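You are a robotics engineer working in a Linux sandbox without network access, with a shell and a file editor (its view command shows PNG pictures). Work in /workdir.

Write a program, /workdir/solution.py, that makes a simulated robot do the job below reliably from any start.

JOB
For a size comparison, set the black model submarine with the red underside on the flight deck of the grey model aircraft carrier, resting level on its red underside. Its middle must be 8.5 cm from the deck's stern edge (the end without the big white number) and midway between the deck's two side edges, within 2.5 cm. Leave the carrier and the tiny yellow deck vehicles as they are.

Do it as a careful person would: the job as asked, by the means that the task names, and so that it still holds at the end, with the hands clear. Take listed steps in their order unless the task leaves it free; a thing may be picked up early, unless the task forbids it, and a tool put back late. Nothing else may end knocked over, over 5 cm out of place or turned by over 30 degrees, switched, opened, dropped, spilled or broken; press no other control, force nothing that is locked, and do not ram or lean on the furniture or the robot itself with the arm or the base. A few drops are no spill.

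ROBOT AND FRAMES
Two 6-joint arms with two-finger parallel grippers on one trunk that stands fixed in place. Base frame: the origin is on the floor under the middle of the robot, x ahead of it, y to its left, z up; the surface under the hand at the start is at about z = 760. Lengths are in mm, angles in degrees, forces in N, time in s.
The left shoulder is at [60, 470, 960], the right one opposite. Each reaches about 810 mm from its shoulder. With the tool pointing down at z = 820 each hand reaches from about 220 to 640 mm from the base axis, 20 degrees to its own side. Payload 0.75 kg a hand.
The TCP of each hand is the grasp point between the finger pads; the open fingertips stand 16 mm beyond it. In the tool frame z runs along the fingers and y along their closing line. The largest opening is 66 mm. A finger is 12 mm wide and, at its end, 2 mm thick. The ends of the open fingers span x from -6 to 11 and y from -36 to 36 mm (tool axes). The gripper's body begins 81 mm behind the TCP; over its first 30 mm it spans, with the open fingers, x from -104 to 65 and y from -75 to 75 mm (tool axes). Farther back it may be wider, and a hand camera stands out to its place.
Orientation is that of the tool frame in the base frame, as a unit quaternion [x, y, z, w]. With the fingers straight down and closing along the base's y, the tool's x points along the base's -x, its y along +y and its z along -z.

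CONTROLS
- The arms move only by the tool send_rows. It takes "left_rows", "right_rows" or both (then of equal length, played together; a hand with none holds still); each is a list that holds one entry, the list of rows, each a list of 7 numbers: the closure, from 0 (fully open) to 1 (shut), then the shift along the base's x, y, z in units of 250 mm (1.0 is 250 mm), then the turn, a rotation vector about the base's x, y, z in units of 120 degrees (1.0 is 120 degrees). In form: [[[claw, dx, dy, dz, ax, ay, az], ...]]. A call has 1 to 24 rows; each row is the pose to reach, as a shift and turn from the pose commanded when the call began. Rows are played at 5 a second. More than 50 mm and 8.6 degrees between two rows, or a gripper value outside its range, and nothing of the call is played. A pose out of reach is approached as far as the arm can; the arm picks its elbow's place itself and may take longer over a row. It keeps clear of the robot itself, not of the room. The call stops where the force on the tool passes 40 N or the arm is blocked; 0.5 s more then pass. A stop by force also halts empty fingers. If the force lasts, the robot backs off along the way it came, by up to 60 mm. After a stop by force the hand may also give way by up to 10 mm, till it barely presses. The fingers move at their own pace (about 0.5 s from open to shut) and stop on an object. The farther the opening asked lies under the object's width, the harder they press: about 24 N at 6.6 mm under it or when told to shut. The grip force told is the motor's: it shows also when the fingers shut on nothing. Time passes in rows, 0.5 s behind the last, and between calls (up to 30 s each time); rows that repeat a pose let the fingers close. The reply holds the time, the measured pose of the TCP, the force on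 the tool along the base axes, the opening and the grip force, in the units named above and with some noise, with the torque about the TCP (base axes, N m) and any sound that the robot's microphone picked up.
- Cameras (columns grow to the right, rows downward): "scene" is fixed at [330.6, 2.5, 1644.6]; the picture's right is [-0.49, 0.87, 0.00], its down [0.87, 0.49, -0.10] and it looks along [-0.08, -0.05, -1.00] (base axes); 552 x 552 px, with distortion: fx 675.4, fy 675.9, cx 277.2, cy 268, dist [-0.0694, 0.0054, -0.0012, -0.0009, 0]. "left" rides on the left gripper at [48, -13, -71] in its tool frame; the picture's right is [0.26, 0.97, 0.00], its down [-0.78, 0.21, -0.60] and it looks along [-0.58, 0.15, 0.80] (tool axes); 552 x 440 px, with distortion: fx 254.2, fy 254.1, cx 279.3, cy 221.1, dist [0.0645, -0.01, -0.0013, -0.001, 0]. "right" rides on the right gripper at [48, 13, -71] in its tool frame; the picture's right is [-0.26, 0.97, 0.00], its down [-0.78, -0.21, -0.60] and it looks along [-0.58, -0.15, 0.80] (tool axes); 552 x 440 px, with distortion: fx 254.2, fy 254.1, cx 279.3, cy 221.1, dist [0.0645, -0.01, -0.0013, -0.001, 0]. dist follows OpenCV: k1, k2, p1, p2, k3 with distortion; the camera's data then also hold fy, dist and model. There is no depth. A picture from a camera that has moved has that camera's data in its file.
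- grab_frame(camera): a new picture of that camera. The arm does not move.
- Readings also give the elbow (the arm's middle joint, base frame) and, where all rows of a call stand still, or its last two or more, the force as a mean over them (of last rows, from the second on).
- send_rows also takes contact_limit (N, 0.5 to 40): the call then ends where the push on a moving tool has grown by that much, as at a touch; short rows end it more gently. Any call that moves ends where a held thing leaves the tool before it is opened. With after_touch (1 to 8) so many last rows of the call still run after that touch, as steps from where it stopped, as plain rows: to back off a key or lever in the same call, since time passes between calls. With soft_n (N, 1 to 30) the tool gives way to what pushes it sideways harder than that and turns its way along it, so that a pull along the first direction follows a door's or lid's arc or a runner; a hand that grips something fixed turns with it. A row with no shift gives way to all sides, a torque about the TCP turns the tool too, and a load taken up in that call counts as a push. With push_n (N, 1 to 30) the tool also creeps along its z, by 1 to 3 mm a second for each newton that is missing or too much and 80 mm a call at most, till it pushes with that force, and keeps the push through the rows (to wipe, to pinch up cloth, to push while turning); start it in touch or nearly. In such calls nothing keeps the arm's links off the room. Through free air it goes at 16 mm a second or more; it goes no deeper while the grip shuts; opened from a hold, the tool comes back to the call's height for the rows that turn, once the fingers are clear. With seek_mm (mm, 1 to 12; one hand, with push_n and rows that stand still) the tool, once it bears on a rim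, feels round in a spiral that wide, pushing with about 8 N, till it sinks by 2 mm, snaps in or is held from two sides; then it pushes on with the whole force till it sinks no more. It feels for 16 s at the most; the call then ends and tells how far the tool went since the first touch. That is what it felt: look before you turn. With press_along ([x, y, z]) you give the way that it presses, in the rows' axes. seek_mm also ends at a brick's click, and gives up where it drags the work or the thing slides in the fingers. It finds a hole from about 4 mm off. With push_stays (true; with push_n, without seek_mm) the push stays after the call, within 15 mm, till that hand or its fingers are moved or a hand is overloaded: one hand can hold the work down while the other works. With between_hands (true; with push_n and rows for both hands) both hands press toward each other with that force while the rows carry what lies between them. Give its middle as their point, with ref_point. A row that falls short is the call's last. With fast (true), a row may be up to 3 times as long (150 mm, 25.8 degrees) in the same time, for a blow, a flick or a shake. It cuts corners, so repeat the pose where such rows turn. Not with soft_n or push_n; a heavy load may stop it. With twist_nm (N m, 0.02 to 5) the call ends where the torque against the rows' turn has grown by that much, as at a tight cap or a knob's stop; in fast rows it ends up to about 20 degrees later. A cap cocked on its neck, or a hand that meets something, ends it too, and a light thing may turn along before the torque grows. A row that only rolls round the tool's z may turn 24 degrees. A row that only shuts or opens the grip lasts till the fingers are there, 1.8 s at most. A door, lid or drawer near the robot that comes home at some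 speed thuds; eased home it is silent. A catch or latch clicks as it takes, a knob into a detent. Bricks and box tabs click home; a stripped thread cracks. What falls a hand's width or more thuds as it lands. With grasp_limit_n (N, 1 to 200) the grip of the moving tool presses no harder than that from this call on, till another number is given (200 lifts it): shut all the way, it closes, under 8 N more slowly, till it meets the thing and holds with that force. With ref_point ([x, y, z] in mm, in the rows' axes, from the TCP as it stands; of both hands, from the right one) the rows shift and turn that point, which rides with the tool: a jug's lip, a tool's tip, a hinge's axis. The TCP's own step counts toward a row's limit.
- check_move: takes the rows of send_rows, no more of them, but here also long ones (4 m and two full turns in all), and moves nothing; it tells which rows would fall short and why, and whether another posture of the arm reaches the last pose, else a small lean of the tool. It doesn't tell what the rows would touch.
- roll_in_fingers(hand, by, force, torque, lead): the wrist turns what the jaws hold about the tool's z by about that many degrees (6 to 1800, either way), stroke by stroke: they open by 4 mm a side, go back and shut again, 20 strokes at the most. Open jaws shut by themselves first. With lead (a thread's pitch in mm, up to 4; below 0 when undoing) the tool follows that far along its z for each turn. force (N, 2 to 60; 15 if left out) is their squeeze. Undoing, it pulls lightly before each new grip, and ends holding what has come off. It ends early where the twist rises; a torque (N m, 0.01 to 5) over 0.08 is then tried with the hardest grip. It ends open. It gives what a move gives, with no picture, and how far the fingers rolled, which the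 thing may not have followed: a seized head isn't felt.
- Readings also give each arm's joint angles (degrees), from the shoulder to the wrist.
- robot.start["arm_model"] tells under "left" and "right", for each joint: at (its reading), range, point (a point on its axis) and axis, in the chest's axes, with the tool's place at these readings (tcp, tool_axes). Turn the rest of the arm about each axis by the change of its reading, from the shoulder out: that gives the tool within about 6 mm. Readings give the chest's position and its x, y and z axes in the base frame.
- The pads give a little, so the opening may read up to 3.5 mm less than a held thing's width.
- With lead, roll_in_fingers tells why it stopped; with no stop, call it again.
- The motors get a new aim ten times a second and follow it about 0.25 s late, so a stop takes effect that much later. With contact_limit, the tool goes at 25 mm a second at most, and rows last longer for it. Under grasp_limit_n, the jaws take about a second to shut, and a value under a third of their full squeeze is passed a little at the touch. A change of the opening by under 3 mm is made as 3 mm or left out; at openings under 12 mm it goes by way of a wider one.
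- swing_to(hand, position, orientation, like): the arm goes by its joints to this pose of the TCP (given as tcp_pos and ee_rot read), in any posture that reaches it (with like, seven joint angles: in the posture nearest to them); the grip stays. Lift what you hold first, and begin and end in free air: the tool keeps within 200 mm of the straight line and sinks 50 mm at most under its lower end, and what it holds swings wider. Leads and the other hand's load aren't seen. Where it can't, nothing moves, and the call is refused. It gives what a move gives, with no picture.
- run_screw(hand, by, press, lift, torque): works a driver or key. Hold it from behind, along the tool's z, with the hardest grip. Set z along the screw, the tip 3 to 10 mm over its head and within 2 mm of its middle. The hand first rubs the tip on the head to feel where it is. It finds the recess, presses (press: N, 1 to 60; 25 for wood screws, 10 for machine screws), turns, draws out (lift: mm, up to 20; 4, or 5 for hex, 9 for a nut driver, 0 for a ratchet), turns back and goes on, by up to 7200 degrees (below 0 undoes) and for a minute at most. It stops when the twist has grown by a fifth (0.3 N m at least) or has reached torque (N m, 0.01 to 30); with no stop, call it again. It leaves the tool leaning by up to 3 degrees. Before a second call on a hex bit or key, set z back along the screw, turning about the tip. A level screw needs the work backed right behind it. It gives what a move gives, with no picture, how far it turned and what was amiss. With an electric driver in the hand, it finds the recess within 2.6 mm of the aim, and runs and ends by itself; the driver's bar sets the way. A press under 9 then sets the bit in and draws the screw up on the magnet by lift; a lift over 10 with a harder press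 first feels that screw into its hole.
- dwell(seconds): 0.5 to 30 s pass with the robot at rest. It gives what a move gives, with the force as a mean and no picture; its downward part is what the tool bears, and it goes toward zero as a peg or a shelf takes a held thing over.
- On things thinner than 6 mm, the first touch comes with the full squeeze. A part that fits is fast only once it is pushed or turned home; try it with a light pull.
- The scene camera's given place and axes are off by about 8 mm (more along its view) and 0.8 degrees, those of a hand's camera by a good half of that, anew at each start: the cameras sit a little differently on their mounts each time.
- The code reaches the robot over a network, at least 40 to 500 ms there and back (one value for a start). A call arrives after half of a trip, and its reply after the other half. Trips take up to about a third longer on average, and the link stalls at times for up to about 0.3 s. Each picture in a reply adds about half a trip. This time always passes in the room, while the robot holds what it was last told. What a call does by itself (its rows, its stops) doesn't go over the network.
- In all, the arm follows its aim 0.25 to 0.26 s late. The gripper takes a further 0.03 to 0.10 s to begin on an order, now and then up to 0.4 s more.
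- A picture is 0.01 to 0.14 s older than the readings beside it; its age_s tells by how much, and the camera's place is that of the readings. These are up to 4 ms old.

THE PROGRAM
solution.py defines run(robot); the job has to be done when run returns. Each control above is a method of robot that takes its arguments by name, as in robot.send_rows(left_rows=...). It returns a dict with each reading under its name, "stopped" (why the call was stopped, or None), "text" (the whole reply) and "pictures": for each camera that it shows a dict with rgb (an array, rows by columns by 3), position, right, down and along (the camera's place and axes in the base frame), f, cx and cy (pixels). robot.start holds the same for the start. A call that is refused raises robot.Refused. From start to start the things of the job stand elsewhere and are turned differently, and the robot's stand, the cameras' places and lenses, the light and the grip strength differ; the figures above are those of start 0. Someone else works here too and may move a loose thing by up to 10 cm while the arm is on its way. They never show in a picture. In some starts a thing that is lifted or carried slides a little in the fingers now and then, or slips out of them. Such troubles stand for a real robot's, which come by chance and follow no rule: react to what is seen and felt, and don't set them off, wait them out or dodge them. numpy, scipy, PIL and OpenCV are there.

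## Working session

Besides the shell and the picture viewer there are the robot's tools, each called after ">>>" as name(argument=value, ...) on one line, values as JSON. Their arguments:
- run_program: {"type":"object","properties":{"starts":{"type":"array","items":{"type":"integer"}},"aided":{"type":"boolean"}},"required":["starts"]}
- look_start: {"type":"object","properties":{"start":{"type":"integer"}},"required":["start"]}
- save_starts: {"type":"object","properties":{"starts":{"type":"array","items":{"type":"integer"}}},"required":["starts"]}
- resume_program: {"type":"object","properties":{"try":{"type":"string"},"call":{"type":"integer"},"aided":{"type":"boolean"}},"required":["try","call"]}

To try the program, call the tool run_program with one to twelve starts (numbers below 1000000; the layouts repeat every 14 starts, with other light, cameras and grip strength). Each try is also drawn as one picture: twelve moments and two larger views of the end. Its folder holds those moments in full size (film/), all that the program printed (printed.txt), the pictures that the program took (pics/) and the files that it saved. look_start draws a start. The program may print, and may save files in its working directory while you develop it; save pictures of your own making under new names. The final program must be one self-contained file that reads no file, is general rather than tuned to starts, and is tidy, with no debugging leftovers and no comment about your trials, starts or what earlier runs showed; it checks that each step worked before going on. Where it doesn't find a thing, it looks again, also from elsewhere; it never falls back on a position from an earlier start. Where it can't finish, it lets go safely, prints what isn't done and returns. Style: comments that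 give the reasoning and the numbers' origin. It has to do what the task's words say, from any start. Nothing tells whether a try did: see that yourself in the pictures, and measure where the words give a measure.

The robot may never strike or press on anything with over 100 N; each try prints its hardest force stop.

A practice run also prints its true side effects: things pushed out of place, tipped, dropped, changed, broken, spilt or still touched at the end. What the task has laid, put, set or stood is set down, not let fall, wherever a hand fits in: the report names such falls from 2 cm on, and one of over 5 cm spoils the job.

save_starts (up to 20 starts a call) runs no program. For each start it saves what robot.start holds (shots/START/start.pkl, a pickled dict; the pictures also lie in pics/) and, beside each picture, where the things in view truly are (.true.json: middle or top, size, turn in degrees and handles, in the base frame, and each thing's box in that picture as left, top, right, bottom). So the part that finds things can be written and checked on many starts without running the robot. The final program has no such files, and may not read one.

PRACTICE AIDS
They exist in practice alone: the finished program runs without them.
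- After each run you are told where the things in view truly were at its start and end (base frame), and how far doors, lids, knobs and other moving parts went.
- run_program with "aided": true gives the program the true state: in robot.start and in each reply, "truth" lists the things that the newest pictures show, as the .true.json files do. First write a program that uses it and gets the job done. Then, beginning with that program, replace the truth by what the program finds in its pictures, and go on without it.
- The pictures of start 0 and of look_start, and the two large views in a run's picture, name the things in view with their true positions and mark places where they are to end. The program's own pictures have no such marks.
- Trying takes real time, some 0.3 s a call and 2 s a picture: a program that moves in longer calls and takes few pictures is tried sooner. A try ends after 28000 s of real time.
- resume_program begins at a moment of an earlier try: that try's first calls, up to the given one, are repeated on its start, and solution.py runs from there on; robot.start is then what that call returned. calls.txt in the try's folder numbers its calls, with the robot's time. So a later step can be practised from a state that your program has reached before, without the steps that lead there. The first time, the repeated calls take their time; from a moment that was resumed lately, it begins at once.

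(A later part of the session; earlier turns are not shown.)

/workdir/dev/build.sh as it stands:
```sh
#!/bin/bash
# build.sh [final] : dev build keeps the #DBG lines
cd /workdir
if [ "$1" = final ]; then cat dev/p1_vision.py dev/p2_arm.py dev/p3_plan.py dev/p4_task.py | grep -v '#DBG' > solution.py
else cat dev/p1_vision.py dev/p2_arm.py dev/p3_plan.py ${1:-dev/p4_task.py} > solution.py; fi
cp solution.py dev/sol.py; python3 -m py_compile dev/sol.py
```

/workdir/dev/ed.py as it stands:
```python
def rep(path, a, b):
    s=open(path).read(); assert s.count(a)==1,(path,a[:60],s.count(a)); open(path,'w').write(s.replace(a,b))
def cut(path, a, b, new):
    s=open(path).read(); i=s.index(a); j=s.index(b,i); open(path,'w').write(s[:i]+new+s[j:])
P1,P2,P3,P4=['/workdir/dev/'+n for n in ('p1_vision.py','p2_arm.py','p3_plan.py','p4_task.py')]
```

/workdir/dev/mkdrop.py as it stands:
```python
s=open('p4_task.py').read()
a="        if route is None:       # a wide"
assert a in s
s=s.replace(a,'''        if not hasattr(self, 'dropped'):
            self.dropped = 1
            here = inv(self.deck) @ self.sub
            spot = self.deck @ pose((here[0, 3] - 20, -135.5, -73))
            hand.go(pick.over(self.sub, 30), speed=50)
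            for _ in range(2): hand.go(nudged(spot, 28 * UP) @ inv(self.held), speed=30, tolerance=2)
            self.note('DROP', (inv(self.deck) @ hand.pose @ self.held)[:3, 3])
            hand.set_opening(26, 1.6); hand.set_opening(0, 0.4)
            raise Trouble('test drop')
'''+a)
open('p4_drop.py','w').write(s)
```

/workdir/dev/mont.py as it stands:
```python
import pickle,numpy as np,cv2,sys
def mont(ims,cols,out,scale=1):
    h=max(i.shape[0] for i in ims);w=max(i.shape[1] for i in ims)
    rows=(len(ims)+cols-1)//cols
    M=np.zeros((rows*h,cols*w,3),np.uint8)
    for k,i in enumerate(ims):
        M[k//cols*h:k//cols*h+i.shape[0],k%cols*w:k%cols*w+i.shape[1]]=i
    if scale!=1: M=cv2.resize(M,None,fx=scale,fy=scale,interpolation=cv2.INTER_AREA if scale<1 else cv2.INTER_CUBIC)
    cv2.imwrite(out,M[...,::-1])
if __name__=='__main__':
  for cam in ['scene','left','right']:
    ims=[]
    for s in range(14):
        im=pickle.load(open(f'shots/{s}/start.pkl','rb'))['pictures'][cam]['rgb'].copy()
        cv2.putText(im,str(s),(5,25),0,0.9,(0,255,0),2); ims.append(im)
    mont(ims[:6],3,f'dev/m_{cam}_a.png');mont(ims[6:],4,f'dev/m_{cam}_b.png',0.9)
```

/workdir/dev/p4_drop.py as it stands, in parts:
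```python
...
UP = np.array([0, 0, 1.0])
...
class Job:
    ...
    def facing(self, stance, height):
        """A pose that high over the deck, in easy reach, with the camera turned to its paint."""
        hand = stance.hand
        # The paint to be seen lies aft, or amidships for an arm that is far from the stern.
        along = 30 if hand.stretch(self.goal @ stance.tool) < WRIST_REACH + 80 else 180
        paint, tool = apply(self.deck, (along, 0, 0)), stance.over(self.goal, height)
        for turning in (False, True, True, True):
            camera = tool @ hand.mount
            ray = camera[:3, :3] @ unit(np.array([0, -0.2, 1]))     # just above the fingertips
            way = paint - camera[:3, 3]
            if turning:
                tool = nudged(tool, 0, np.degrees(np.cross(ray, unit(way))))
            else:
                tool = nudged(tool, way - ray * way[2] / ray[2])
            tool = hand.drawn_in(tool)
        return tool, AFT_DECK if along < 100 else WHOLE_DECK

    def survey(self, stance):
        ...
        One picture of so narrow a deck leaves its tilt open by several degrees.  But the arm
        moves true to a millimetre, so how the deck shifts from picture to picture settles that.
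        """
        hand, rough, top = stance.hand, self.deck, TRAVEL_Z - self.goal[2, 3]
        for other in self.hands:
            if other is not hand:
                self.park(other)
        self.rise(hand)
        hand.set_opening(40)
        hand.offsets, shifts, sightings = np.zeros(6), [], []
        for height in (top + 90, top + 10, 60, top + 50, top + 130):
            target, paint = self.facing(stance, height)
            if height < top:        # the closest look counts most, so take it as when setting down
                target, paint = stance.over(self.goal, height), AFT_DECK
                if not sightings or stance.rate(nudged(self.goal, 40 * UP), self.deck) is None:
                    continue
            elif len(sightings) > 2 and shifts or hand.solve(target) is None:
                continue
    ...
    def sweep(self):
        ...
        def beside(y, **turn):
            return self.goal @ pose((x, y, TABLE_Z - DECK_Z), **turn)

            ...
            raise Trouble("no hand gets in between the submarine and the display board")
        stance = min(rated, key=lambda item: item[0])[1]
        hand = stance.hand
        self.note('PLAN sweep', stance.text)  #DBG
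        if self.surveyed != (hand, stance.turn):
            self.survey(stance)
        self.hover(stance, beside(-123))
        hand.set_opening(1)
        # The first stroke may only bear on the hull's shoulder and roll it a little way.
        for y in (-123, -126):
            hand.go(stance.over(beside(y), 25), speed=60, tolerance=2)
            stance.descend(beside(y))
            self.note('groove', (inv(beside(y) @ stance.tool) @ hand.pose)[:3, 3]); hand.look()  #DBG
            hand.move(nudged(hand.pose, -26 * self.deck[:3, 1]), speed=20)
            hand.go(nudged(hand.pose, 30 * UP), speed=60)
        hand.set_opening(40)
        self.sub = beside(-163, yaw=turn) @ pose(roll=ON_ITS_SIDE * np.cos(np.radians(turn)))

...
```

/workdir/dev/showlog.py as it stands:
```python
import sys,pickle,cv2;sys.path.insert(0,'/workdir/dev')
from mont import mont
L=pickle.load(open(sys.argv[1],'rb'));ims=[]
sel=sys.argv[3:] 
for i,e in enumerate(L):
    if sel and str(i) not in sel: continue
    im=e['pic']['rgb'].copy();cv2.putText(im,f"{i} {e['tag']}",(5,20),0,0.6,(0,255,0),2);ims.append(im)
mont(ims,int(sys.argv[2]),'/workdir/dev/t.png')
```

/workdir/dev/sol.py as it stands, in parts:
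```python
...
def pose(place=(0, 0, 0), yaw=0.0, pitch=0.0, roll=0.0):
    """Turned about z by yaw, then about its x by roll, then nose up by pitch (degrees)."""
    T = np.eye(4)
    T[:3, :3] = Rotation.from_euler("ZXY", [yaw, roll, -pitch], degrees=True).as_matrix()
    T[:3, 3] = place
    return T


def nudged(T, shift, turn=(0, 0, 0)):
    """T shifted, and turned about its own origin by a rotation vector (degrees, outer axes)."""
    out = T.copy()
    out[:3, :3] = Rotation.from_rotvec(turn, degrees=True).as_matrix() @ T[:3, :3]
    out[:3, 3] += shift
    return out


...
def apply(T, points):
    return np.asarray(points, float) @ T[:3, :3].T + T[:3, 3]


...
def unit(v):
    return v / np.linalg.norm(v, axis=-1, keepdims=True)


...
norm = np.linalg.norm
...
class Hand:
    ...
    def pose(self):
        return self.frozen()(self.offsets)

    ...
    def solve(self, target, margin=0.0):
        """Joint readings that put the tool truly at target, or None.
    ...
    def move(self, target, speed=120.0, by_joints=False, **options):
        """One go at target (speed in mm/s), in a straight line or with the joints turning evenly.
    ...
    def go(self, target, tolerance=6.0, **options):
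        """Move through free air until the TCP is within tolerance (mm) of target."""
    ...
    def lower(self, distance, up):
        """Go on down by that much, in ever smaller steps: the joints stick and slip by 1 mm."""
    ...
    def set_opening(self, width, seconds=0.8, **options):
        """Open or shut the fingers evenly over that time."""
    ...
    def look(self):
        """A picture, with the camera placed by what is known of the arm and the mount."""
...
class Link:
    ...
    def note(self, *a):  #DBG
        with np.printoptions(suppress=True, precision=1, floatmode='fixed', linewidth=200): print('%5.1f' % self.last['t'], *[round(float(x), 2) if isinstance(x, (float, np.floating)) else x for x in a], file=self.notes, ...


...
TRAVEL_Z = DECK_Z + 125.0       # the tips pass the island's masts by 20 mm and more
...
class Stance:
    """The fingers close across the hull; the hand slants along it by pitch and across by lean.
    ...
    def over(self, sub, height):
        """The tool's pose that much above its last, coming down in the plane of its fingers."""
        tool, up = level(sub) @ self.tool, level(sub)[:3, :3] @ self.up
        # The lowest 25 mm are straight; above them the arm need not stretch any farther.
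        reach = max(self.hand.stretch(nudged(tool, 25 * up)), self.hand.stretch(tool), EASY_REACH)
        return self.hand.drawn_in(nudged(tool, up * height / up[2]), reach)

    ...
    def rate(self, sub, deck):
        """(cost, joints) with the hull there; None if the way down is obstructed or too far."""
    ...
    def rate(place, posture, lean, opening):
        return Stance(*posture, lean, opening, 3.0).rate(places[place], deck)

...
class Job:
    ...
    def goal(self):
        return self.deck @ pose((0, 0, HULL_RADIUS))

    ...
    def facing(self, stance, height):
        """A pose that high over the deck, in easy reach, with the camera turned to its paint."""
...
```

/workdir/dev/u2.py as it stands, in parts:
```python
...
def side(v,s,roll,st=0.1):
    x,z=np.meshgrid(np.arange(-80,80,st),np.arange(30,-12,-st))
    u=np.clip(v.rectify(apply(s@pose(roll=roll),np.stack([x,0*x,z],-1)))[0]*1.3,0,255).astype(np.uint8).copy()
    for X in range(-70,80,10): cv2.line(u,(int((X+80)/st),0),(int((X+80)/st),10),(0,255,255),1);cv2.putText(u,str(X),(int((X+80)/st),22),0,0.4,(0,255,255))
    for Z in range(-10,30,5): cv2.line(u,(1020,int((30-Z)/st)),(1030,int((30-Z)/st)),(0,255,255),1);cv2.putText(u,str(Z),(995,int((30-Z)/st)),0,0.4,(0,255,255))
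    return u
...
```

View /workdir/dev/t.png

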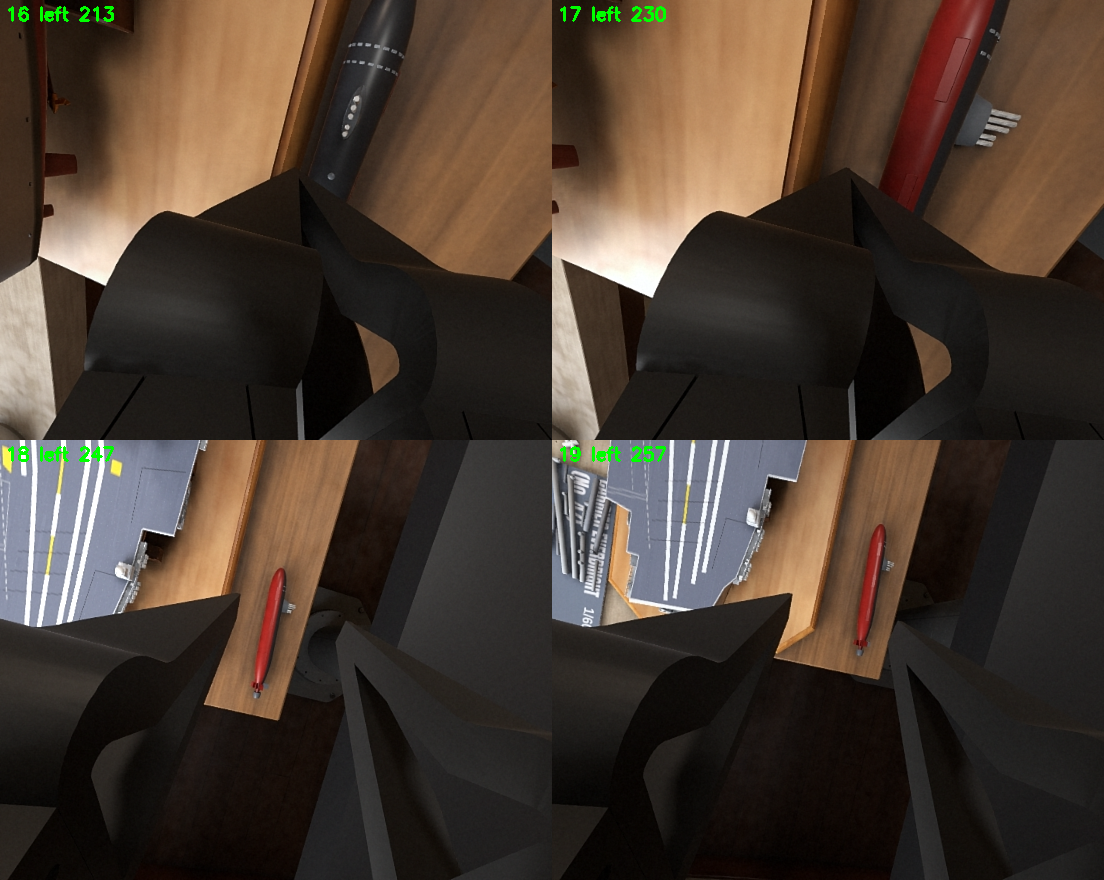

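```bash
cd /workdir; cat dev/t6.py | head -30; cat > dev/t7.py <<'EOF'
import sys,pickle,json,os;sys.path.insert(0,'/workdir/dev')
from sol import *
os.chdir('/tmp')
np.set_printoptions(suppress=True,precision=1,linewidth=220)
class R:pass
for s in range(14):
    r=R();r.start=pickle.load(open(f'/workdir/shots/{s}/start.pkl','rb'));job=Job(r)
    import glob
    T=[o for f in glob.glob(f'/workdir/shots/{s}/pics/*.true.json') for o in (lambda j:j if isinstance(j,list) else j.get('things',j.get('objects')))(json.load(open(f))) if o['name']=='aft flight deck']
    if not T: print(s,'no truth');continue
    job.deck=pose(T[0]['top'],T[0]['yaw']-180)
    top=TRAVEL_Z-job.goal[2,3];bad=[];n=0
    for hand,turn,pitch,lean in product(job.hands,(0,180),(0,10,20,30,45),(-20,-10,0,10,20)):
        st=Stance(hand,turn,pitch,4,lean,40,3)
        if not any(Stance(hand,turn,pitch,4,l,30,3).rate(job.goal,job.deck) for l in (lean-15,lean,lean+15) if abs(l)<=15): continue
        n+=1
        ok=[hand.solve(job.facing(st,h)[0]) is not None for h in (top+90,top+10,top+50,top+130)]
        up=[hand.solve(job.facing(Stance(hand,turn,pitch,4,0,40,3),h)[0]) is not None for h in (top+90,top+10,top+50,top+130)]
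        if sum(ok)<2: bad.append((hand.side[0],turn,pitch,lean,int(sum(ok)),int(sum(up))))
    print(s,n,bad)
EOF
OMP_NUM_THREADS=1 python3 dev/t7.py
```

```text
import sys,time,pickle;sys.path.insert(0,'/workdir/dev')
from sol import *
from cam import truth
import os;os.chdir('/tmp')
class R:pass
s=int(sys.argv[1])
r=R();r.start=pickle.load(open(f'/workdir/shots/{s}/start.pkl','rb'));T=truth(s);job=Job(r)
deck=pose(T['aft flight deck']['top'],T['aft flight deck']['yaw']+180)
for x,y in eval(sys.argv[2]):
    job.deck=deck;job.sub=deck@pose((x,y,-73));t=time.time()
    try:p=job.plan();o=p[0].text+' -> %d'%p[1].lean+(' R' if p[2][2,3]<800 else '')
    except Trouble:o='--'
    print(s,x,y,o,'(%ds)'%(time.time()-t),flush=True)
0 27 []
1 38 [('l', 0, 0, 20, 1, 4), ('l', 0, 10, 20, 0, 4), ('l', 0, 20, 20, 0, 4)]
2 2 []
3 16 []
4 38 [('l', 0, 0, 20, 1, 4), ('l', 0, 10, 20, 0, 4), ('l', 0, 20, 20, 0, 4), ('l', 0, 30, 20, 0, 4)]
5 2 []
6 11 []
7 16 []
8 39 [('l', 0, 0, 20, 0, 4), ('l', 0, 10, 20, 0, 4), ('l', 0, 20, 20, 0, 4)]
9 27 []
10 34 []
11 16 []
12 16 []
13 11 []
```

```bash
cd /workdir/dev; cat > e21.py <<'EOF'
from ed import *
rep(P1, "    return v / np.linalg.norm(v, axis=-1, keepdims=True)\n", "    return v / np.maximum(np.linalg.norm(v, axis=-1, keepdims=True), 1e-9)\n")
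rep(P4, '''        paint, tool = apply(self.deck, (along, 0, 0)), stance.over(self.goal, height)
''', '''        paint = apply(self.deck, (along, 0, 0))
        tool = nudged(self.goal @ pose(roll=-stance.lean) @ stance.tool, height * UP)
''')
cut(P4, "        # The first stroke may only bear", "        hand.set_opening(40)\n        self.sub = beside", '''        groove = stance.over(beside(-123), 0)
        for _ in range(4):
            hand.go(nudged(groove, 30 * UP), speed=60, tolerance=1.5)
            hand.lower(hand.pose[2, 3] - groove[2, 3], UP)
            self.note('groove', (hand.pose[:3, 3] - groove[:3, 3]) @ self.deck[:3, :3]); hand.look()  #DBG
            # Tips that bear on the hull's shoulder would spin it right over in a long stroke.
            down = hand.pose[2, 3] < groove[2, 3] + 2
            hand.move(nudged(hand.pose, -(22 if down else 5) * self.deck[:3, 1]), speed=10)
            hand.go(nudged(hand.pose, 30 * UP), speed=60)
            if down:
                break
''')
rep(P4, "beside(-163, yaw=turn)", "beside(-160, yaw=turn)")
EOF
cat ed.py; python3 e21.py; sed -n '/def sweep/,/def approach/p' p4_task.py; python3 mkdrop.py; cd ..; dev/build.sh dev/p4_drop.py; OMP_NUM_THREADS=1 python3 dev/t7.py
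```

```text
def rep(path, a, b):
    s=open(path).read(); assert s.count(a)==1,(path,a[:60],s.count(a)); open(path,'w').write(s.replace(a,b))
def cut(path, a, b, new):
    s=open(path).read(); i=s.index(a); j=s.index(b,i); open(path,'w').write(s[:i]+new+s[j:])
P1,P2,P3,P4=['/workdir/dev/'+n for n in ('p1_vision.py','p2_arm.py','p3_plan.py','p4_task.py')]
    def sweep(self):
        """Push a hull that lies hard by the display board out into the open, with shut fingers.

        It comes to lie on its side, and the grip rights it again.
        """
        def beside(y, **turn):
            return self.goal @ pose((x, y, TABLE_Z - DECK_Z), **turn)

        (x, _, _), turn = (inv(self.deck) @ self.sub)[:3, 3], heading(inv(self.deck) @ self.sub)
        # Leaning by 20 degrees, the finger's back is upright; at 123 it is 3 mm off the board.
        stances = [Stance(*posture, 0, 20, 0, 0)
                   for posture in product(self.hands, (0, 180), (30, 20, 40, 10, 0))]
        rated = [(rate[0], stance) for stance in stances
                 if (rate := stance.rate(beside(-123), self.deck))]
        if not rated:
            raise Trouble("no hand gets in between the submarine and the display board")
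        stance = min(rated, key=lambda item: item[0])[1]
        hand = stance.hand
        self.note('PLAN sweep', stance.text)  #DBG
        if self.surveyed != (hand, stance.turn):
            self.survey(stance)
        self.hover(stance, beside(-123))
        hand.set_opening(1)
        groove = stance.over(beside(-123), 0)
        for _ in range(4):
            hand.go(nudged(groove, 30 * UP), speed=60, tolerance=1.5)
            hand.lower(hand.pose[2, 3] - groove[2, 3], UP)
            self.note('groove', (hand.pose[:3, 3] - groove[:3, 3]) @ self.deck[:3, :3]); hand.look()  #DBG
            # Tips that bear on the hull's shoulder would spin it right over in a long stroke.
            down = hand.pose[2, 3] < groove[2, 3] + 2
            hand.move(nudged(hand.pose, -(22 if down else 5) * self.deck[:3, 1]), speed=10)
            hand.go(nudged(hand.pose, 30 * UP), speed=60)
            if down:
                break
        hand.set_opening(40)
        self.sub = beside(-160, yaw=turn) @ pose(roll=ON_ITS_SIDE * np.cos(np.radians(turn)))

    def approach(self, pick):
0 27 []
1 38 []
2 2 []
3 16 []
4 38 []
5 2 []
6 11 []
7 16 []
8 39 []
9 27 []
10 34 []
11 16 []
12 16 []
13 11 []
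```

>>> run_program(starts=[126,129,130,131,135,134], aided=true)

```text
start 126: the program ran to its end; ended at 396 s after 205 calls; force stops 0; side effects: none; picture: runs/024_start126/film.png
truly, at the start (base frame, mm): model submarine middle [299.0, -15.0, 777.0], turned 90.0 degrees; aft flight deck top [462.0, -15.0, 842.0], turned 90.0 degrees; tiny crash crane middle [477.0, -188.0, 852.0], turned 90.0 degrees; tiny tow tractor middle [461.0, -238.0, 847.0], turned 90.0 degrees; model aircraft carrier middle [464.0, -204.0, 856.0], turned 90.0 degrees; tiny tow tractor middle [478.0, -244.0, 847.0], turned 90.0 degrees; sprue stub middle [480.0, -252.0, 844.0], turned 90.0 degrees; wooden display base middle [449.0, -219.0, 775.0], turned 90.0 degrees; aircraft sprue middle [576.0, -256.0, 778.0], turned 90.0 degrees; tiny folded-wing radar plane middle [595.0, -203.0, 772.0], turned 90.0 degrees; sanding stick middle [569.0, -252.0, 761.0], turned 90.0 degrees; sprue stub middle [592.0, -165.0, 762.0], turned 90.0 degrees; history plaque middle [524.0, -361.0, 786.0], turned 90.0 degrees; sprue stub middle [599.0, -124.0, 762.0], turned 90.0 degrees; tiny narrow delta jet middle [603.0, -236.0, 769.0], turned 90.0 degrees; tiny short-winged fighter middle [602.0, -274.0, 768.0], turned 90.0 degrees
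truly, at the end (base frame, mm): model submarine middle [470.0, -14.0, 859.0], turned 90.0 degrees; aft flight deck top [462.0, -15.0, 842.0], turned 90.0 degrees; turntable platter middle [410.0, -715.0, 810.0], turned to -0.0 degrees (shut 0.0, open 360.0); display turntable middle [434.0, -715.0, 775.0], turned 90.0 degrees; turntable switch middle [513.0, -725.0, 795.0], slid to 0.0 (shut 0.0, open 10.0); tiny fire truck middle [474.0, -272.0, 849.0], turned 90.0 degrees; history plaque middle [524.0, -361.0, 786.0], turned 90.0 degrees; dial middle [580.0, 410.0, 808.0], turned to 0.0 degrees (shut 0.0, open 355.0); tiny tow tractor middle [478.0, -244.0, 847.0], turned 90.0 degrees
truly, parts that move: dial turns from 0 (shut) to 355 (open) degrees: 0 at the start, 0 to 0 on the way, 0 at the end; booklet cover turns from 0 (shut) to 180 (open) degrees: -0 at the start, -0 to -0 on the way, -0 at the end; turntable platter turns from 0 (shut) to 360 (open) degrees: -0 at the start, -0 to -0 on the way, -0 at the end; turntable switch slides from 0 (shut) to 10 (open) mm: 0 at the start, 0 to 0 on the way, 0 at the end
Not yet done: test drop.
Done: the submarine rests on the aft flight deck.

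start 129: the program ran to its end; ended at 364 s after 201 calls; force stops 0; side effects: none; picture: runs/024_start129/film.png
truly, at the start (base frame, mm): model submarine middle [346.0, 49.0, 777.0], turned 90.0 degrees; aft flight deck top [512.0, 35.0, 842.0], turned 90.0 degrees; tiny tow tractor middle [511.0, -188.0, 847.0], turned 90.0 degrees; model aircraft carrier middle [514.0, -154.0, 856.0], turned 90.0 degrees; tiny crash crane middle [527.0, -138.0, 852.0], turned 90.0 degrees; tiny tow tractor middle [528.0, -194.0, 847.0], turned 90.0 degrees; tiny fire truck middle [524.0, -222.0, 849.0], turned 90.0 degrees; sprue stub middle [530.0, -202.0, 844.0], turned 90.0 degrees; sprue stub middle [522.0, -232.0, 848.0], turned 90.0 degrees; wooden display base middle [499.0, -169.0, 775.0], turned 90.0 degrees; ship nameplate middle [584.0, -157.0, 786.0], turned 90.0 degrees; plain light sprue rod middle [621.0, 109.0, 764.0], turned 90.0 degrees; thick dark runner with an end pin middle [619.0, 62.0, 765.0], turned 90.0 degrees; light runner with three pins middle [632.0, 95.0, 765.0], turned 90.0 degrees; tiny wide-winged bomber middle [602.0, -170.0, 788.0], turned 90.0 degrees
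truly, at the end (base frame, mm): model submarine middle [517.0, 36.0, 859.0], turned 90.0 degrees; aft flight deck top [512.0, 35.0, 842.0], turned 90.0 degrees; turntable platter middle [460.0, -665.0, 810.0], turned to -0.0 degrees (shut 0.0, open 360.0); display turntable middle [484.0, -665.0, 775.0], turned 90.0 degrees; turntable switch middle [563.0, -675.0, 795.0], slid to 0.0 (shut 0.0, open 10.0); mixer cup middle [425.0, -895.0, 821.0], turned to -0.0 degrees (shut 0.0, open 360.0)
truly, parts that move: dial turns from 0 (shut) to 355 (open) degrees: 0 at the start, 0 to 0 on the way, 0 at the end; turntable platter turns from 0 (shut) to 360 (open) degrees: -0 at the start, -0 to -0 on the way, -0 at the end; booklet cover turns from 0 (shut) to 180 (open) degrees: -0 at the start, -0 to -0 on the way, -0 at the end; turntable switch slides from 0 (shut) to 10 (open) mm: 0 at the start, 0 to 0 on the way, 0 at the end; mixer cup turns from 0 (shut) to 360 (open) degrees: -0 at the start, -0 to -0 on the way, -0 at the end
Not yet done: test drop.
Done: the submarine rests on the aft flight deck.

start 130: the program ran to its end; ended at 444 s after 201 calls; force stops 0; side effects: none; picture: runs/024_start130/film.png
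truly, at the start (base frame, mm): model submarine middle [300.0, 157.0, 777.0], turned 135.0 degrees; aft flight deck top [373.0, 351.0, 842.0], turned 135.0 degrees; tiny crash crane middle [506.0, 239.0, 852.0], turned 135.0 degrees; model aircraft carrier middle [508.0, 219.0, 856.0], turned 135.0 degrees; tiny tow tractor middle [530.0, 193.0, 847.0], turned 135.0 degrees; thick dark runner with an end pin middle [429.0, 447.0, 765.0], turned 135.0 degrees; plain light sprue rod middle [397.0, 481.0, 764.0], turned 135.0 degrees; short dark pinned offcut middle [451.0, 416.0, 764.0], turned 135.0 degrees; light runner with three pins middle [415.0, 479.0, 765.0], turned 135.0 degrees; tiny tow tractor middle [546.0, 200.0, 847.0], turned 135.0 degrees; dark T-shaped runner middle [449.0, 441.0, 765.0], turned 135.0 degrees; tiny fire truck middle [563.0, 178.0, 849.0], turned 135.0 degrees; very thin light sprue rod middle [445.0, 454.0, 764.0], turned 135.0 degrees; long light runner with a short branch middle [440.0, 468.0, 765.0], turned 135.0 degrees; sprue stub middle [568.0, 170.0, 848.0], turned 135.0 degrees; wooden display base middle [508.0, 199.0, 775.0], turned 135.0 degrees
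truly, at the end (base frame, mm): model submarine middle [374.0, 356.0, 859.0], turned 135.0 degrees; aft flight deck top [373.0, 351.0, 842.0], turned 135.0 degrees; plain light sprue rod middle [397.0, 481.0, 764.0], turned 135.0 degrees; light runner with three pins middle [415.0, 479.0, 765.0], turned 135.0 degrees; booklet cover middle [436.0, 534.0, 763.0], turned to -0.0 degrees (shut 0.0, open 180.0); instruction booklet middle [436.0, 534.0, 761.0], turned 134.0 degrees; stubby thick light offcut middle [440.0, 493.0, 765.0], turned 135.0 degrees; thin dark sprue rod middle [437.0, 487.0, 764.0], turned 138.0 degrees; long light runner with a short branch middle [440.0, 468.0, 765.0], turned 135.0 degrees; thick dark runner with an end pin middle [429.0, 447.0, 765.0], turned 135.0 degrees; long light runner with a long branch middle [452.0, 471.0, 765.0], turned 135.0 degrees; thin dark sprue rod middle [455.0, 476.0, 764.0], turned 135.0 degrees; very thin light sprue rod middle [445.0, 454.0, 764.0], turned 135.0 degrees; dark T-shaped runner middle [449.0, 441.0, 765.0], turned 135.0 degrees; short light pinned offcut middle [460.0, 459.0, 764.0], turned 135.0 degrees; short dark pinned offcut middle [451.0, 416.0, 764.0], turned 135.0 degrees
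truly, parts that move: booklet cover turns from 0 (shut) to 180 (open) degrees: -0 at the start, -0 to -0 on the way, -0 at the end
Not yet done: test drop.
Done: the submarine rests on the aft flight deck.

start 131: the program ran to its end; ended at 542 s after 308 calls; force stops 0; side effects: none; picture: runs/024_start131/film.png
truly, at the start (base frame, mm): model submarine middle [387.0, -15.0, 777.0], turned 90.0 degrees; aft flight deck top [562.0, -15.0, 842.0], turned 90.0 degrees; tiny tow tractor middle [561.0, -238.0, 847.0], turned 90.0 degrees; model aircraft carrier middle [564.0, -204.0, 856.0], turned 90.0 degrees; tiny crash crane middle [577.0, -188.0, 852.0], turned 90.0 degrees; tiny tow tractor middle [578.0, -244.0, 847.0], turned 90.0 degrees; tiny fire truck middle [574.0, -272.0, 849.0], turned 90.0 degrees; sprue stub middle [572.0, -281.0, 848.0], turned 90.0 degrees; wooden display base middle [550.0, -219.0, 775.0], turned 90.0 degrees; plain light sprue rod middle [671.0, 60.0, 764.0], turned 90.0 degrees; light runner with three pins middle [682.0, 45.0, 765.0], turned 90.0 degrees; thick dark runner with an end pin middle [669.0, 13.0, 765.0], turned 90.0 degrees; dial middle [680.0, 410.0, 808.0], turned to 0.0 degrees (shut 0.0, open 355.0); long light runner with a short branch middle [692.0, 20.0, 765.0], turned 90.0 degrees; dark T-shaped runner middle [679.0, -5.0, 765.0], turned 90.0 degrees; thin dark sprue rod middle [703.0, 36.0, 764.0], turned 93.0 degrees
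truly, at the end (base frame, mm): model submarine middle [566.0, -9.0, 859.0], turned 109.0 degrees; aft flight deck top [563.0, -14.0, 842.0], turned 89.0 degrees; turntable platter middle [510.0, -715.0, 810.0], turned to -0.0 degrees (shut 0.0, open 360.0); display turntable middle [534.0, -715.0, 775.0], turned 90.0 degrees
truly, parts that move: dial turns from 0 (shut) to 355 (open) degrees: 0 at the start, 0 to 0 on the way, 0 at the end; turntable platter turns from 0 (shut) to 360 (open) degrees: -0 at the start, -0 to -0 on the way, -0 at the end; booklet cover turns from 0 (shut) to 180 (open) degrees: -0 at the start, -0 to -0 on the way, -0 at the end
Not yet done: test drop.
Not yet done: the submarine slipped out of the fingers.
Not yet done: the submarine lies 4 mm off, rolled by 5 degrees.
Done: the submarine rests on the aft flight deck.

start 135: the program ran to its end; ended at 386 s after 181 calls; force stops 0; side effects: none; picture: runs/024_start135/film.png
truly, at the start (base frame, mm): model submarine middle [302.0, -21.0, 777.0], turned 90.0 degrees; aft flight deck top [462.0, -15.0, 842.0], turned 90.0 degrees; tiny crash crane middle [477.0, -188.0, 852.0], turned 90.0 degrees; model aircraft carrier middle [464.0, -204.0, 856.0], turned 90.0 degrees; tiny tow tractor middle [461.0, -238.0, 847.0], turned 90.0 degrees; tiny tow tractor middle [478.0, -244.0, 847.0], turned 90.0 degrees; tiny fire truck middle [474.0, -272.0, 849.0], turned 90.0 degrees; wooden display base middle [449.0, -219.0, 775.0], turned 90.0 degrees; tiny swept-wing attack jet middle [555.0, -278.0, 786.0], turned 89.0 degrees; aircraft sprue middle [576.0, -256.0, 778.0], turned 90.0 degrees; tiny folded-wing radar plane middle [595.0, -203.0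, 772.0], turned 90.0 degrees; tiny mid-size delta jet middle [555.0, -309.0, 786.0], turned 90.0 degrees; sanding stick middle [569.0, -252.0, 761.0], turned 90.0 degrees; plain dark runner middle [577.0, -249.0, 765.0], turned 90.0 degrees; dark T-shaped runner middle [579.0, -5.0, 765.0], turned 90.0 degrees; thick dark runner with an end pin middle [569.0, 12.0, 765.0], turned 90.0 degrees
truly, at the end (base frame, mm): model submarine middle [465.0, -10.0, 859.0], turned 91.0 degrees; aft flight deck top [462.0, -15.0, 842.0], turned 90.0 degrees; turntable platter middle [410.0, -715.0, 810.0], turned to -0.0 degrees (shut 0.0, open 360.0); display turntable middle [434.0, -715.0, 775.0], turned 90.0 degrees; turntable switch middle [513.0, -725.0, 795.0], slid to 0.0 (shut 0.0, open 10.0); tiny fire truck middle [474.0, -272.0, 849.0], turned 90.0 degrees; dial middle [580.0, 410.0, 808.0], turned to 0.0 degrees (shut 0.0, open 355.0); history plaque middle [524.0, -361.0, 786.0], turned 90.0 degrees; masking tape middle [600.0, 550.0, 772.0], turned 90.0 degrees; kitchen timer middle [580.0, 410.0, 777.0], turned 90.0 degrees
truly, parts that move: turntable switch slides from 0 (shut) to 10 (open) mm: 0 at the start, 0 to 0 on the way, 0 at the end; dial turns from 0 (shut) to 355 (open) degrees: 0 at the start, 0 to 0 on the way, 0 at the end; booklet cover turns from 0 (shut) to 180 (open) degrees: -0 at the start, -0 to -0 on the way, -0 at the end; turntable platter turns from 0 (shut) to 360 (open) degrees: -0 at the start, -0 to -0 on the way, -0 at the end
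Not yet done: test drop.
Done: the submarine rests on the aft flight deck.

start 134: the program ran to its end; ended at 1272 s after 391 calls; force stops 3, the hardest at 47 N; side effects: none; picture: runs/024_start134/film.png
truly, at the start (base frame, mm): model submarine middle [304.0, 178.0, 777.0], turned 135.0 degrees; aft flight deck top [337.0, 387.0, 842.0], turned 135.0 degrees; thick dark runner with an end pin middle [394.0, 482.0, 765.0], turned 135.0 degrees; plain light sprue rod middle [362.0, 516.0, 764.0], turned 135.0 degrees; light runner with three pins middle [380.0, 514.0, 765.0], turned 135.0 degrees; dark T-shaped runner middle [413.0, 477.0, 765.0], turned 135.0 degrees; long light runner with a short branch middle [404.0, 504.0, 765.0], turned 135.0 degrees; very thin light sprue rod middle [410.0, 489.0, 764.0], turned 135.0 degrees; short dark pinned offcut middle [416.0, 451.0, 764.0], turned 135.0 degrees; thin dark sprue rod middle [401.0, 523.0, 764.0], turned 138.0 degrees; long light runner with a long branch middle [417.0, 507.0, 765.0], turned 135.0 degrees; short light pinned offcut middle [424.0, 494.0, 764.0], turned 135.0 degrees; stubby thick light offcut middle [405.0, 529.0, 765.0], turned 135.0 degrees; thin dark sprue rod middle [420.0, 511.0, 764.0], turned 135.0 degrees; short thin dark sprue rod middle [445.0, 478.0, 764.0], turned 135.0 degrees; booklet cover middle [401.0, 570.0, 763.0], turned to -0.0 degrees (shut 0.0, open 180.0)
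truly, at the end (base frame, mm): model submarine middle [317.0, 217.0, 777.0], turned 135.0 degrees; aft flight deck top [349.0, 400.0, 842.0], turned 131.0 degrees; light runner with three pins middle [380.0, 514.0, 765.0], turned 135.0 degrees; booklet cover middle [401.0, 570.0, 763.0], turned to -0.0 degrees (shut 0.0, open 180.0); instruction booklet middle [401.0, 570.0, 761.0], turned 134.0 degrees; long light runner with a short branch middle [404.0, 504.0, 765.0], turned 135.0 degrees; thick dark runner with an end pin middle [394.0, 482.0, 765.0], turned 135.0 degrees; long light runner with a long branch middle [417.0, 507.0, 765.0], turned 135.0 degrees; dark T-shaped runner middle [413.0, 477.0, 765.0], turned 135.0 degrees; sprue corner middle [471.0, 453.0, 762.0], turned 135.0 degrees; tiny crash crane middle [474.0, 279.0, 852.0], turned 131.0 degrees; model aircraft carrier middle [476.0, 259.0, 856.0], turned 131.0 degrees; kitchen timer middle [120.0, 771.0, 777.0], turned 135.0 degrees
truly, parts that move: booklet cover turns from 0 (shut) to 180 (open) degrees: -0 at the start, -0 to -0 on the way, -0 at the end; dial turns from 0 (shut) to 355 (open) degrees: 0 at the start, 0 to 0 on the way, 0 at the end
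Not yet done: test drop.
Not yet done: the submarine is not between the fingers.
Not yet done: the submarine is not between the fingers.
Not yet done: the submarine is not between the fingers.
Not yet done: the submarine is not between the fingers.
Not yet done: the submarine is not between the fingers.
Not yet done: the submarine is not between the fingers.
Not done: the submarine is not between the fingers.
```

```bash
cd /workdir; for s in 134 131; do echo == $s; cut -c1-170 runs/024_start$s/notes.txt | grep "DROP\|PLAN\|groove\|TROUBLE\|GRIP\|result\|PIC.*left\|spot\|lower\|force\|carrier" | sed -n '/DROP/,$p' | awk '{k=$0; sub(/^ *[0-9.]+ PIC [0-9]+/,"",k); if(k!=p) print; p=k}' | head -48; done; grep -h "   go" runs/024_start134/notes.txt | grep -v "\] None" | cut -c1-220
```

```text
== 134
 98.0 DROP [ 113.0 -135.9  -44.6]
102.9 TROUBLE test drop
104.0 PIC 12 left [([317.0, 217.0, 777.0], 135.0, 2)]
115.8 PLAN left turn 180 pitch 10 along 4 lean 10 open 40 depth 4.2 -> 0 [ 115.9 -147.2  -73.0] 0.0
141.1 PIC 14 left [([317.0, 217.0, 777.0], 135.0, 2), ([348.0, 399.0, 842.0], 131.0, None)]
150.2 PLAN left turn 180 pitch 10 along 4 lean 10 open 40 depth 4.2 -> 0 [ 115.9 -147.2  -73.0] 0.0
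164.1 PIC 17 left [([317.0, 217.0, 777.0], 135.0, 2), ([348.0, 399.0, 842.0], 131.0, None)]
164.1 spot 0.65 3 [311.5 213.1 767.7] [-45.9  -0.1   0.1] moved [ 6.4 -5.4  0.6]
175.9 PIC 18 left [([317.0, 217.0, 777.0], 135.0, 2), ([348.0, 399.0, 842.0], 131.0, None)]
175.9 spot 0.47 4 [311.2 227.1 770.4] [134.8  -0.7 -63.6] moved [-0.3 14.0  2.7]
187.5 PIC 19 left [([317.0, 217.0, 777.0], 135.0, 2), ([348.0, 399.0, 842.0], 131.0, None)]
187.5 spot 0.63 3 [312.0 214.1 766.5] [-46.0  -0.0  -0.6] moved [ 0.5  1.0 -1.2]
200.0 PIC 20 left [([317.0, 217.0, 777.0], 135.0, 2), ([348.0, 399.0, 842.0], 131.0, None)]
200.0 spot 0.42 4 [312.4 220.9 768.4] [134.4   0.9 -30.7] moved [0.4 6.8 1.9]
211.7 PIC 21 left [([317.0, 217.0, 777.0], 135.0, 2), ([348.0, 399.0, 842.0], 131.0, None)]
211.7 spot 0.66 3 [311.8 214.0 767.0] [-46.0  -0.6  -0.6] moved [-0.2 -0.1  0.5]
230.5 PIC 22 left [([317.0, 217.0, 777.0], 135.0, 2), ([348.0, 399.0, 842.0], 131.0, None)]
230.5 spot 0.47 0 [413.7 282.9 786.8] [125.5  -0.3  50.5] moved [102.0  69.0  19.8]
242.7 PIC 23 left [([317.0, 217.0, 777.0], 135.0, 2), ([348.0, 399.0, 842.0], 131.0, None)]
242.7 spot 0.62 3 [312.0 214.2 768.0] [-45.9  -0.2   0.1] moved [0.2 0.2 1.0]
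265.7    lower 6.9 left 6.94 sent 17.08 lead [0.0 0.0 0.0 0.0 0.0 0.0]
268.2 PIC 24 left [([317.0, 217.0, 777.0], 135.0, 2), ([348.0, 399.0, 842.0], 131.0, None)]
268.2 spot 0.57 2 [310.0 214.5 776.4] [-46.6   5.2   7.3] moved [-2.0  0.4  8.4]
268.2 TROUBLE the submarine is not between the fingers
277.0 PIC 25 left [([317.0, 217.0, 777.0], 135.0, 2), ([348.0, 399.0, 842.0], 131.0, None)]
287.1 PLAN left turn 180 pitch 10 along 4 lean 10 open 40 depth 4.2 -> 0 [ 115.9 -147.3  -73.0] -0.0
312.7 PIC 27 left [([317.0, 217.0, 777.0], 135.0, 2), ([348.0, 399.0, 842.0], 131.0, None)]
321.7 PLAN left turn 180 pitch 10 along 4 lean 10 open 40 depth 4.2 -> 0 [ 115.9 -147.3  -73.0] -0.0
336.8 PIC 30 left [([317.0, 217.0, 777.0], 135.0, 2), ([348.0, 399.0, 842.0], 131.0, None)]
336.8 spot 0.57 2 [338.5 194.0 780.4] [-46.4   1.0  57.8] moved [ 32.5 -23.9  13.2]
357.7 PIC 31 left [([317.0, 217.0, 777.0], 135.0, 2), ([348.0, 399.0, 842.0], 131.0, None)]
374.7 spot 0.9 2 [299.7 216.3 770.0] [-46.3  -0.1  -5.9] moved [ 106.5 -166.3  -79.6]
374.7 PLAN left turn 180 pitch 10 along 4 lean 10 open 40 depth 4.2 -> 0 [ 115.7 -146.3  -70.6] 0.0
399.2 PIC 35 left [([317.0, 217.0, 777.0], 135.0, 2), ([348.0, 399.0, 842.0], 131.0, None)]
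408.1 PLAN left turn 180 pitch 10 along 4 lean 10 open 40 depth 4.2 -> 0 [ 115.7 -146.3  -70.6] -0.0
422.3 PIC 38 left [([317.0, 217.0, 777.0], 135.0, 2), ([348.0, 399.0, 842.0], 131.0, None)]
422.3 spot 0.65 3 [304.4 213.1 766.9] [-46.0  -0.3  -0.2] moved [ 2.9 -2.3 -2.2]
433.5 PIC 39 left [([317.0, 217.0, 777.0], 135.0, 2), ([348.0, 399.0, 842.0], 131.0, None)]
433.5 spot 0.63 3 [304.5 213.6 767.2] [-46.1  -0.6   1.9] moved [0.1 0.5 0.3]
445.4 PIC 40 left [([317.0, 217.0, 777.0], 135.0, 2), ([348.0, 399.0, 842.0], 131.0, None)]
445.4 spot 0.5 2 [314.4 226.8 764.5] [-47.7   2.6  27.5] moved [ 9.9 13.2 -2.8]
462.1 PIC 41 left [([317.0, 217.0, 777.0], 135.0, 2), ([348.0, 399.0, 842.0], 131.0, None)]
462.1 spot 0.64 3 [304.4 213.4 768.1] [-46.0  -1.0   0.1] moved [-0.1 -0.2  0.9]
480.8 PIC 42 left [([317.0, 217.0, 777.0], 135.0, 2), ([348.0, 399.0, 842.0], 131.0, None)]
480.8 spot 0.56 3 [310.3 224.3 776.6] [-46.0  -1.3  40.2] moved [ 5.9 10.9  8.5]
498.1 PIC 43 left [([317.0, 217.0, 777.0], 135.0, 2), ([348.0, 399.0, 842.0], 131.0, None)]
498.1 spot 0.66 3 [304.6 213.4 766.7] [-46.0  -0.3  -0.4] moved [ 0.2 -0.1 -1.4]
525.1    lower 8.07 left 8.12 sent 15.18 lead [0.0 0.0 0.0 0.0 0.0 0.0]
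== 131
119.2 DROP [  37.4 -134.6  -44.0]
124.5 TROUBLE test drop
125.6 PIC 14 left [([432.0, -49.0, 777.0], 90.0, 2), ([562.0, -15.0, 842.0], 90.0, None)]
142.7 PLAN sweep left turn 0 pitch 20 along 0 lean 20 open 0 depth 0.0
171.5 PIC 16 left [([432.0, -49.0, 777.0], 90.0, 2), ([562.0, -15.0, 842.0], 90.0, None)]
206.7    lower 30.33 left 11.27 sent 38.87 lead [ 0.2  1.1  0.5 -0.5 -0.1  0.3]
207.9 groove [ 6.2  3.3 11.6]
209.0 PIC 19 left [([432.0, -49.0, 777.0], 90.0, 2), ([562.0, -15.0, 842.0], 90.0, None)]
228.2    lower 28.66 left 0.13 sent 36.22 lead [ 0.2  1.0 -0.5 -0.2 -0.1  0.3]
229.4 groove [-1.4  0.1  0.0]
230.5 PIC 20 left [([429.0, -49.0, 777.0], 91.0, 6), ([562.0, -15.0, 842.0], 90.0, None)]
239.3 PLAN left turn 0 pitch 45 along -20 lean 0 open 40 depth 6.5 -> 0 [  36.5 -160.0  -73.0] 20.0
251.6 PIC 21 left [([404.0, -47.0, 777.0], 89.0, 5), ([562.0, -15.0, 842.0], 90.0, None)]
251.6 spot 0.81 3 [405.1 -45.8 765.3] [-90.8  -1.1   4.5] moved [ 3.1  3.2 -2.0]
255.9 PIC 22 left [([404.0, -47.0, 777.0], 89.0, 5), ([562.0, -15.0, 842.0], 90.0, None)]
255.9 spot 0.99 3 [403.3 -46.7 765.3] [-90.9  -1.1   4.9] moved [-1.8 -0.9  0.0]
259.7 PIC 23 left [([404.0, -47.0, 777.0], 89.0, 5), ([562.0, -15.0, 842.0], 90.0, None)]
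259.7 spot 1.0 3 [402.4 -47.2 765.4] [-90.9  -1.2   4.8] moved [-0.9 -0.5  0.1]
263.4 PIC 24 left [([404.0, -47.0, 777.0], 89.0, 5), ([562.0, -15.0, 842.0], 90.0, None)]
263.4 spot 0.98 3 [401.6 -47.5 765.1] [-91.0  -0.9   4.6] moved [-0.8 -0.2 -0.3]
270.0    lower 6.26 left -1.4 sent 7.59 lead [-0.1  0.9 -0.5 -0.1 -0.0  0.1]
272.3 PIC 25 left [([404.0, -47.0, 777.0], 89.0, 5), ([562.0, -15.0, 842.0], 90.0, None)]
272.3 spot 0.93 3 [401.1 -47.9 765.6] [-91.1  -0.7   4.7] moved [-0.5 -0.5  0.5]
289.3 PIC 26 left [([405.0, -48.0, 778.0], 90.0, 3), ([562.0, -15.0, 842.0], 90.0, None)]
289.3 GRIP wanted 0 got 2.45 in tool [ 9.9  0.1 16.7] jump [0.3 0.2 0.3]
289.3 carrier (0.87, 46690) [-0.0 -0.0  0.0  0.0  0.0  0.0]
293.4 PIC 28 left [([402.0, -46.0, 788.0], 89.0, 11), ([562.0, -15.0, 842.0], 90.0, None)]
297.1 PIC 29 left [([409.0, -12.0, 791.0], 90.0, 16), ([562.0, -15.0, 842.0], 90.0, None)]
299.1 TROUBLE the submarine slipped out of the fingers
300.2 PIC 30 left [([407.0, -9.0, 777.0], 91.0, 13), ([562.0, -15.0, 842.0], 90.0, None)]
316.9 PLAN left turn 0 pitch 45 along -20 lean 0 open 40 depth 6.5 -> 0 [  -2.8 -155.1  -73.0] 20.0
347.6 PIC 32 left [([407.0, -9.0, 777.0], 91.0, 13), ([562.0, -15.0, 842.0], 90.0, None)]
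356.0 PLAN left turn 0 pitch 45 along -20 lean 0 open 40 depth 6.5 -> 0 [  -2.8 -155.1  -73.0] 20.0
364.3 PIC 35 left [([407.0, -9.0, 777.0], 91.0, 13), ([562.0, -15.0, 842.0], 90.0, None)]
364.3 spot 0.97 3 [408.1 -11.9 766.4] [-89.6   0.4  13.2] moved [-0.4 -1.1 -1.7]
369.7 PIC 36 left [([407.0, -9.0, 777.0], 91.0, 13), ([562.0, -15.0, 842.0], 90.0, None)]
369.7 spot 0.97 3 [407.5 -10.6 766.7] [-89.4  -0.2  13.4] moved [-0.6  1.2  0.3]
373.2 PIC 37 left [([407.0, -9.0, 777.0], 91.0, 13), ([562.0, -15.0, 842.0], 90.0, None)]
373.2 spot 0.95 3 [406.3 -10.2 766.4] [-89.4  -0.6  13.9] moved [-1.1  0.5 -0.3]
376.6 PIC 38 left [([407.0, -9.0, 777.0], 91.0, 13), ([562.0, -15.0, 842.0], 90.0, None)]
376.6 spot 0.94 3 [405.5  -9.9 766.4] [-89.4  -0.3  13.1] moved [-0.8  0.3  0.0]
383.5    lower 8.64 left -0.51 sent 7.62 lead [ 0.1  1.1 -0.2  0.8 -0.1 -0.5]
385.9 PIC 39 left [([407.0, -9.0, 777.0], 91.0, 13), ([562.0, -15.0, 842.0], 90.0, None)]
385.9 spot 0.95 3 [404.8 -10.0 766.4] [-89.4  -0.4  13.2] moved [-0.6 -0.1 -0.1]
397.3 PIC 40 left [([409.0, -9.0, 778.0], 91.0, 14), ([562.0, -15.0, 842.0], 90.0, None)]
397.3 GRIP wanted 0 got 14.4 in tool [12.6  0.0 20.5] jump [ 0.1 -0.0 -0.4]
401.4 PIC 41 left [([409.0, -9.0, 777.0], 91.0, 15), ([562.0, -15.0, 842.0], 90.0, None)]
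401.4 spot 0.93 3 [406.9 -10.4 766.6] [-88.7  -0.4  14.2] moved [ 0.2  0.2 -0.4]
```

```bash
cd /workdir; cut -c1-200 runs/024_start134/notes.txt | grep -v "   miss\|relaxed\|   fit" | sed -n '1,/DROP/p' | grep "PIC\|PLAN\|carrier\|route\|GRIP" | tail -12;  cut -c1-220 runs/024_start134/notes.txt | awk '$1>240 && $1<270' | grep -v "   fit"; grep -n "force" runs/024_start134/calls.txt | head -5 | cut -c1-300; python3 dev/showlog.py runs/024_start134/log.pkl 2 13 18 23 24
```

```text
 50.7 PIC 4 left [([304.0, 178.0, 777.0], 135.0, 0), ([337.0, 387.0, 842.0], 135.0, None)]
 50.7 PLAN left turn 180 pitch 10 along 4 lean 0 open 40 depth 6.5 -> 0 [ 133.8 -171.1  -72.8] 0.0
 57.1 PIC 5 left [([304.0, 178.0, 777.0], 135.0, 0), ([337.0, 387.0, 842.0], 135.0, None)]
 61.2 PIC 6 left [([304.0, 178.0, 777.0], 135.0, 0), ([337.0, 387.0, 842.0], 135.0, None)]
 64.9 PIC 7 left [([304.0, 178.0, 777.0], 135.0, 0), ([337.0, 387.0, 842.0], 135.0, None)]
 68.8 PIC 8 left [([304.0, 178.0, 777.0], 135.0, 0), ([337.0, 387.0, 842.0], 135.0, None)]
 76.4 PIC 9 left [([304.0, 178.0, 777.0], 135.0, 0), ([337.0, 387.0, 842.0], 135.0, None)]
 88.4 PIC 10 left [([305.0, 179.0, 777.0], 135.0, 1), ([337.0, 387.0, 842.0], 135.0, None)]
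 88.4 GRIP wanted 0 got 0.31 in tool [-1.9  0.2 10.7] jump [-0.8  0.4  0.3]
 88.4 PIC 11 scene [([305.0, 179.0, 777.0], 135.0, 1)]
 88.4 carrier (0.68, 42195) [-2.4  1.6  0.0  0.0  0.0 -0.0]
 88.4 route [[136.0, -171.0, -42.0], [4.0, -155.0, -42.0], [4.0, -155.0, 50.0], [4.0, 0.0, 50.0], [4.0, 0.0, 50.0]]
241.5    go left [291.0 185.0 967.0] miss [-1.4  4.0  1.9 -0.3 -0.3 -0.2] None [ 0.1  0.6 -8.8] [56.2 12.1 93.8 -8.6 83.3 11.8] 40.7
242.7 PIC 23 left [([317.0, 217.0, 777.0], 135.0, 2), ([348.0, 399.0, 842.0], 131.0, None)]
242.7 spot 0.62 3 [312.0 214.2 768.0] [-45.9  -0.2   0.1] moved [0.2 0.2 1.0]
265.7    lower 6.9 left 6.94 sent 17.08 lead [0.0 0.0 0.0 0.0 0.0 0.0]
267.0    relaxed 7.04
268.2 PIC 24 left [([317.0, 217.0, 777.0], 135.0, 2), ([348.0, 399.0, 842.0], 131.0, None)]
268.2 spot 0.57 2 [310.0 214.5 776.4] [-46.6   5.2   7.3] moved [-2.0  0.4  8.4]
268.2 TROUBLE the submarine is not between the fingers
```

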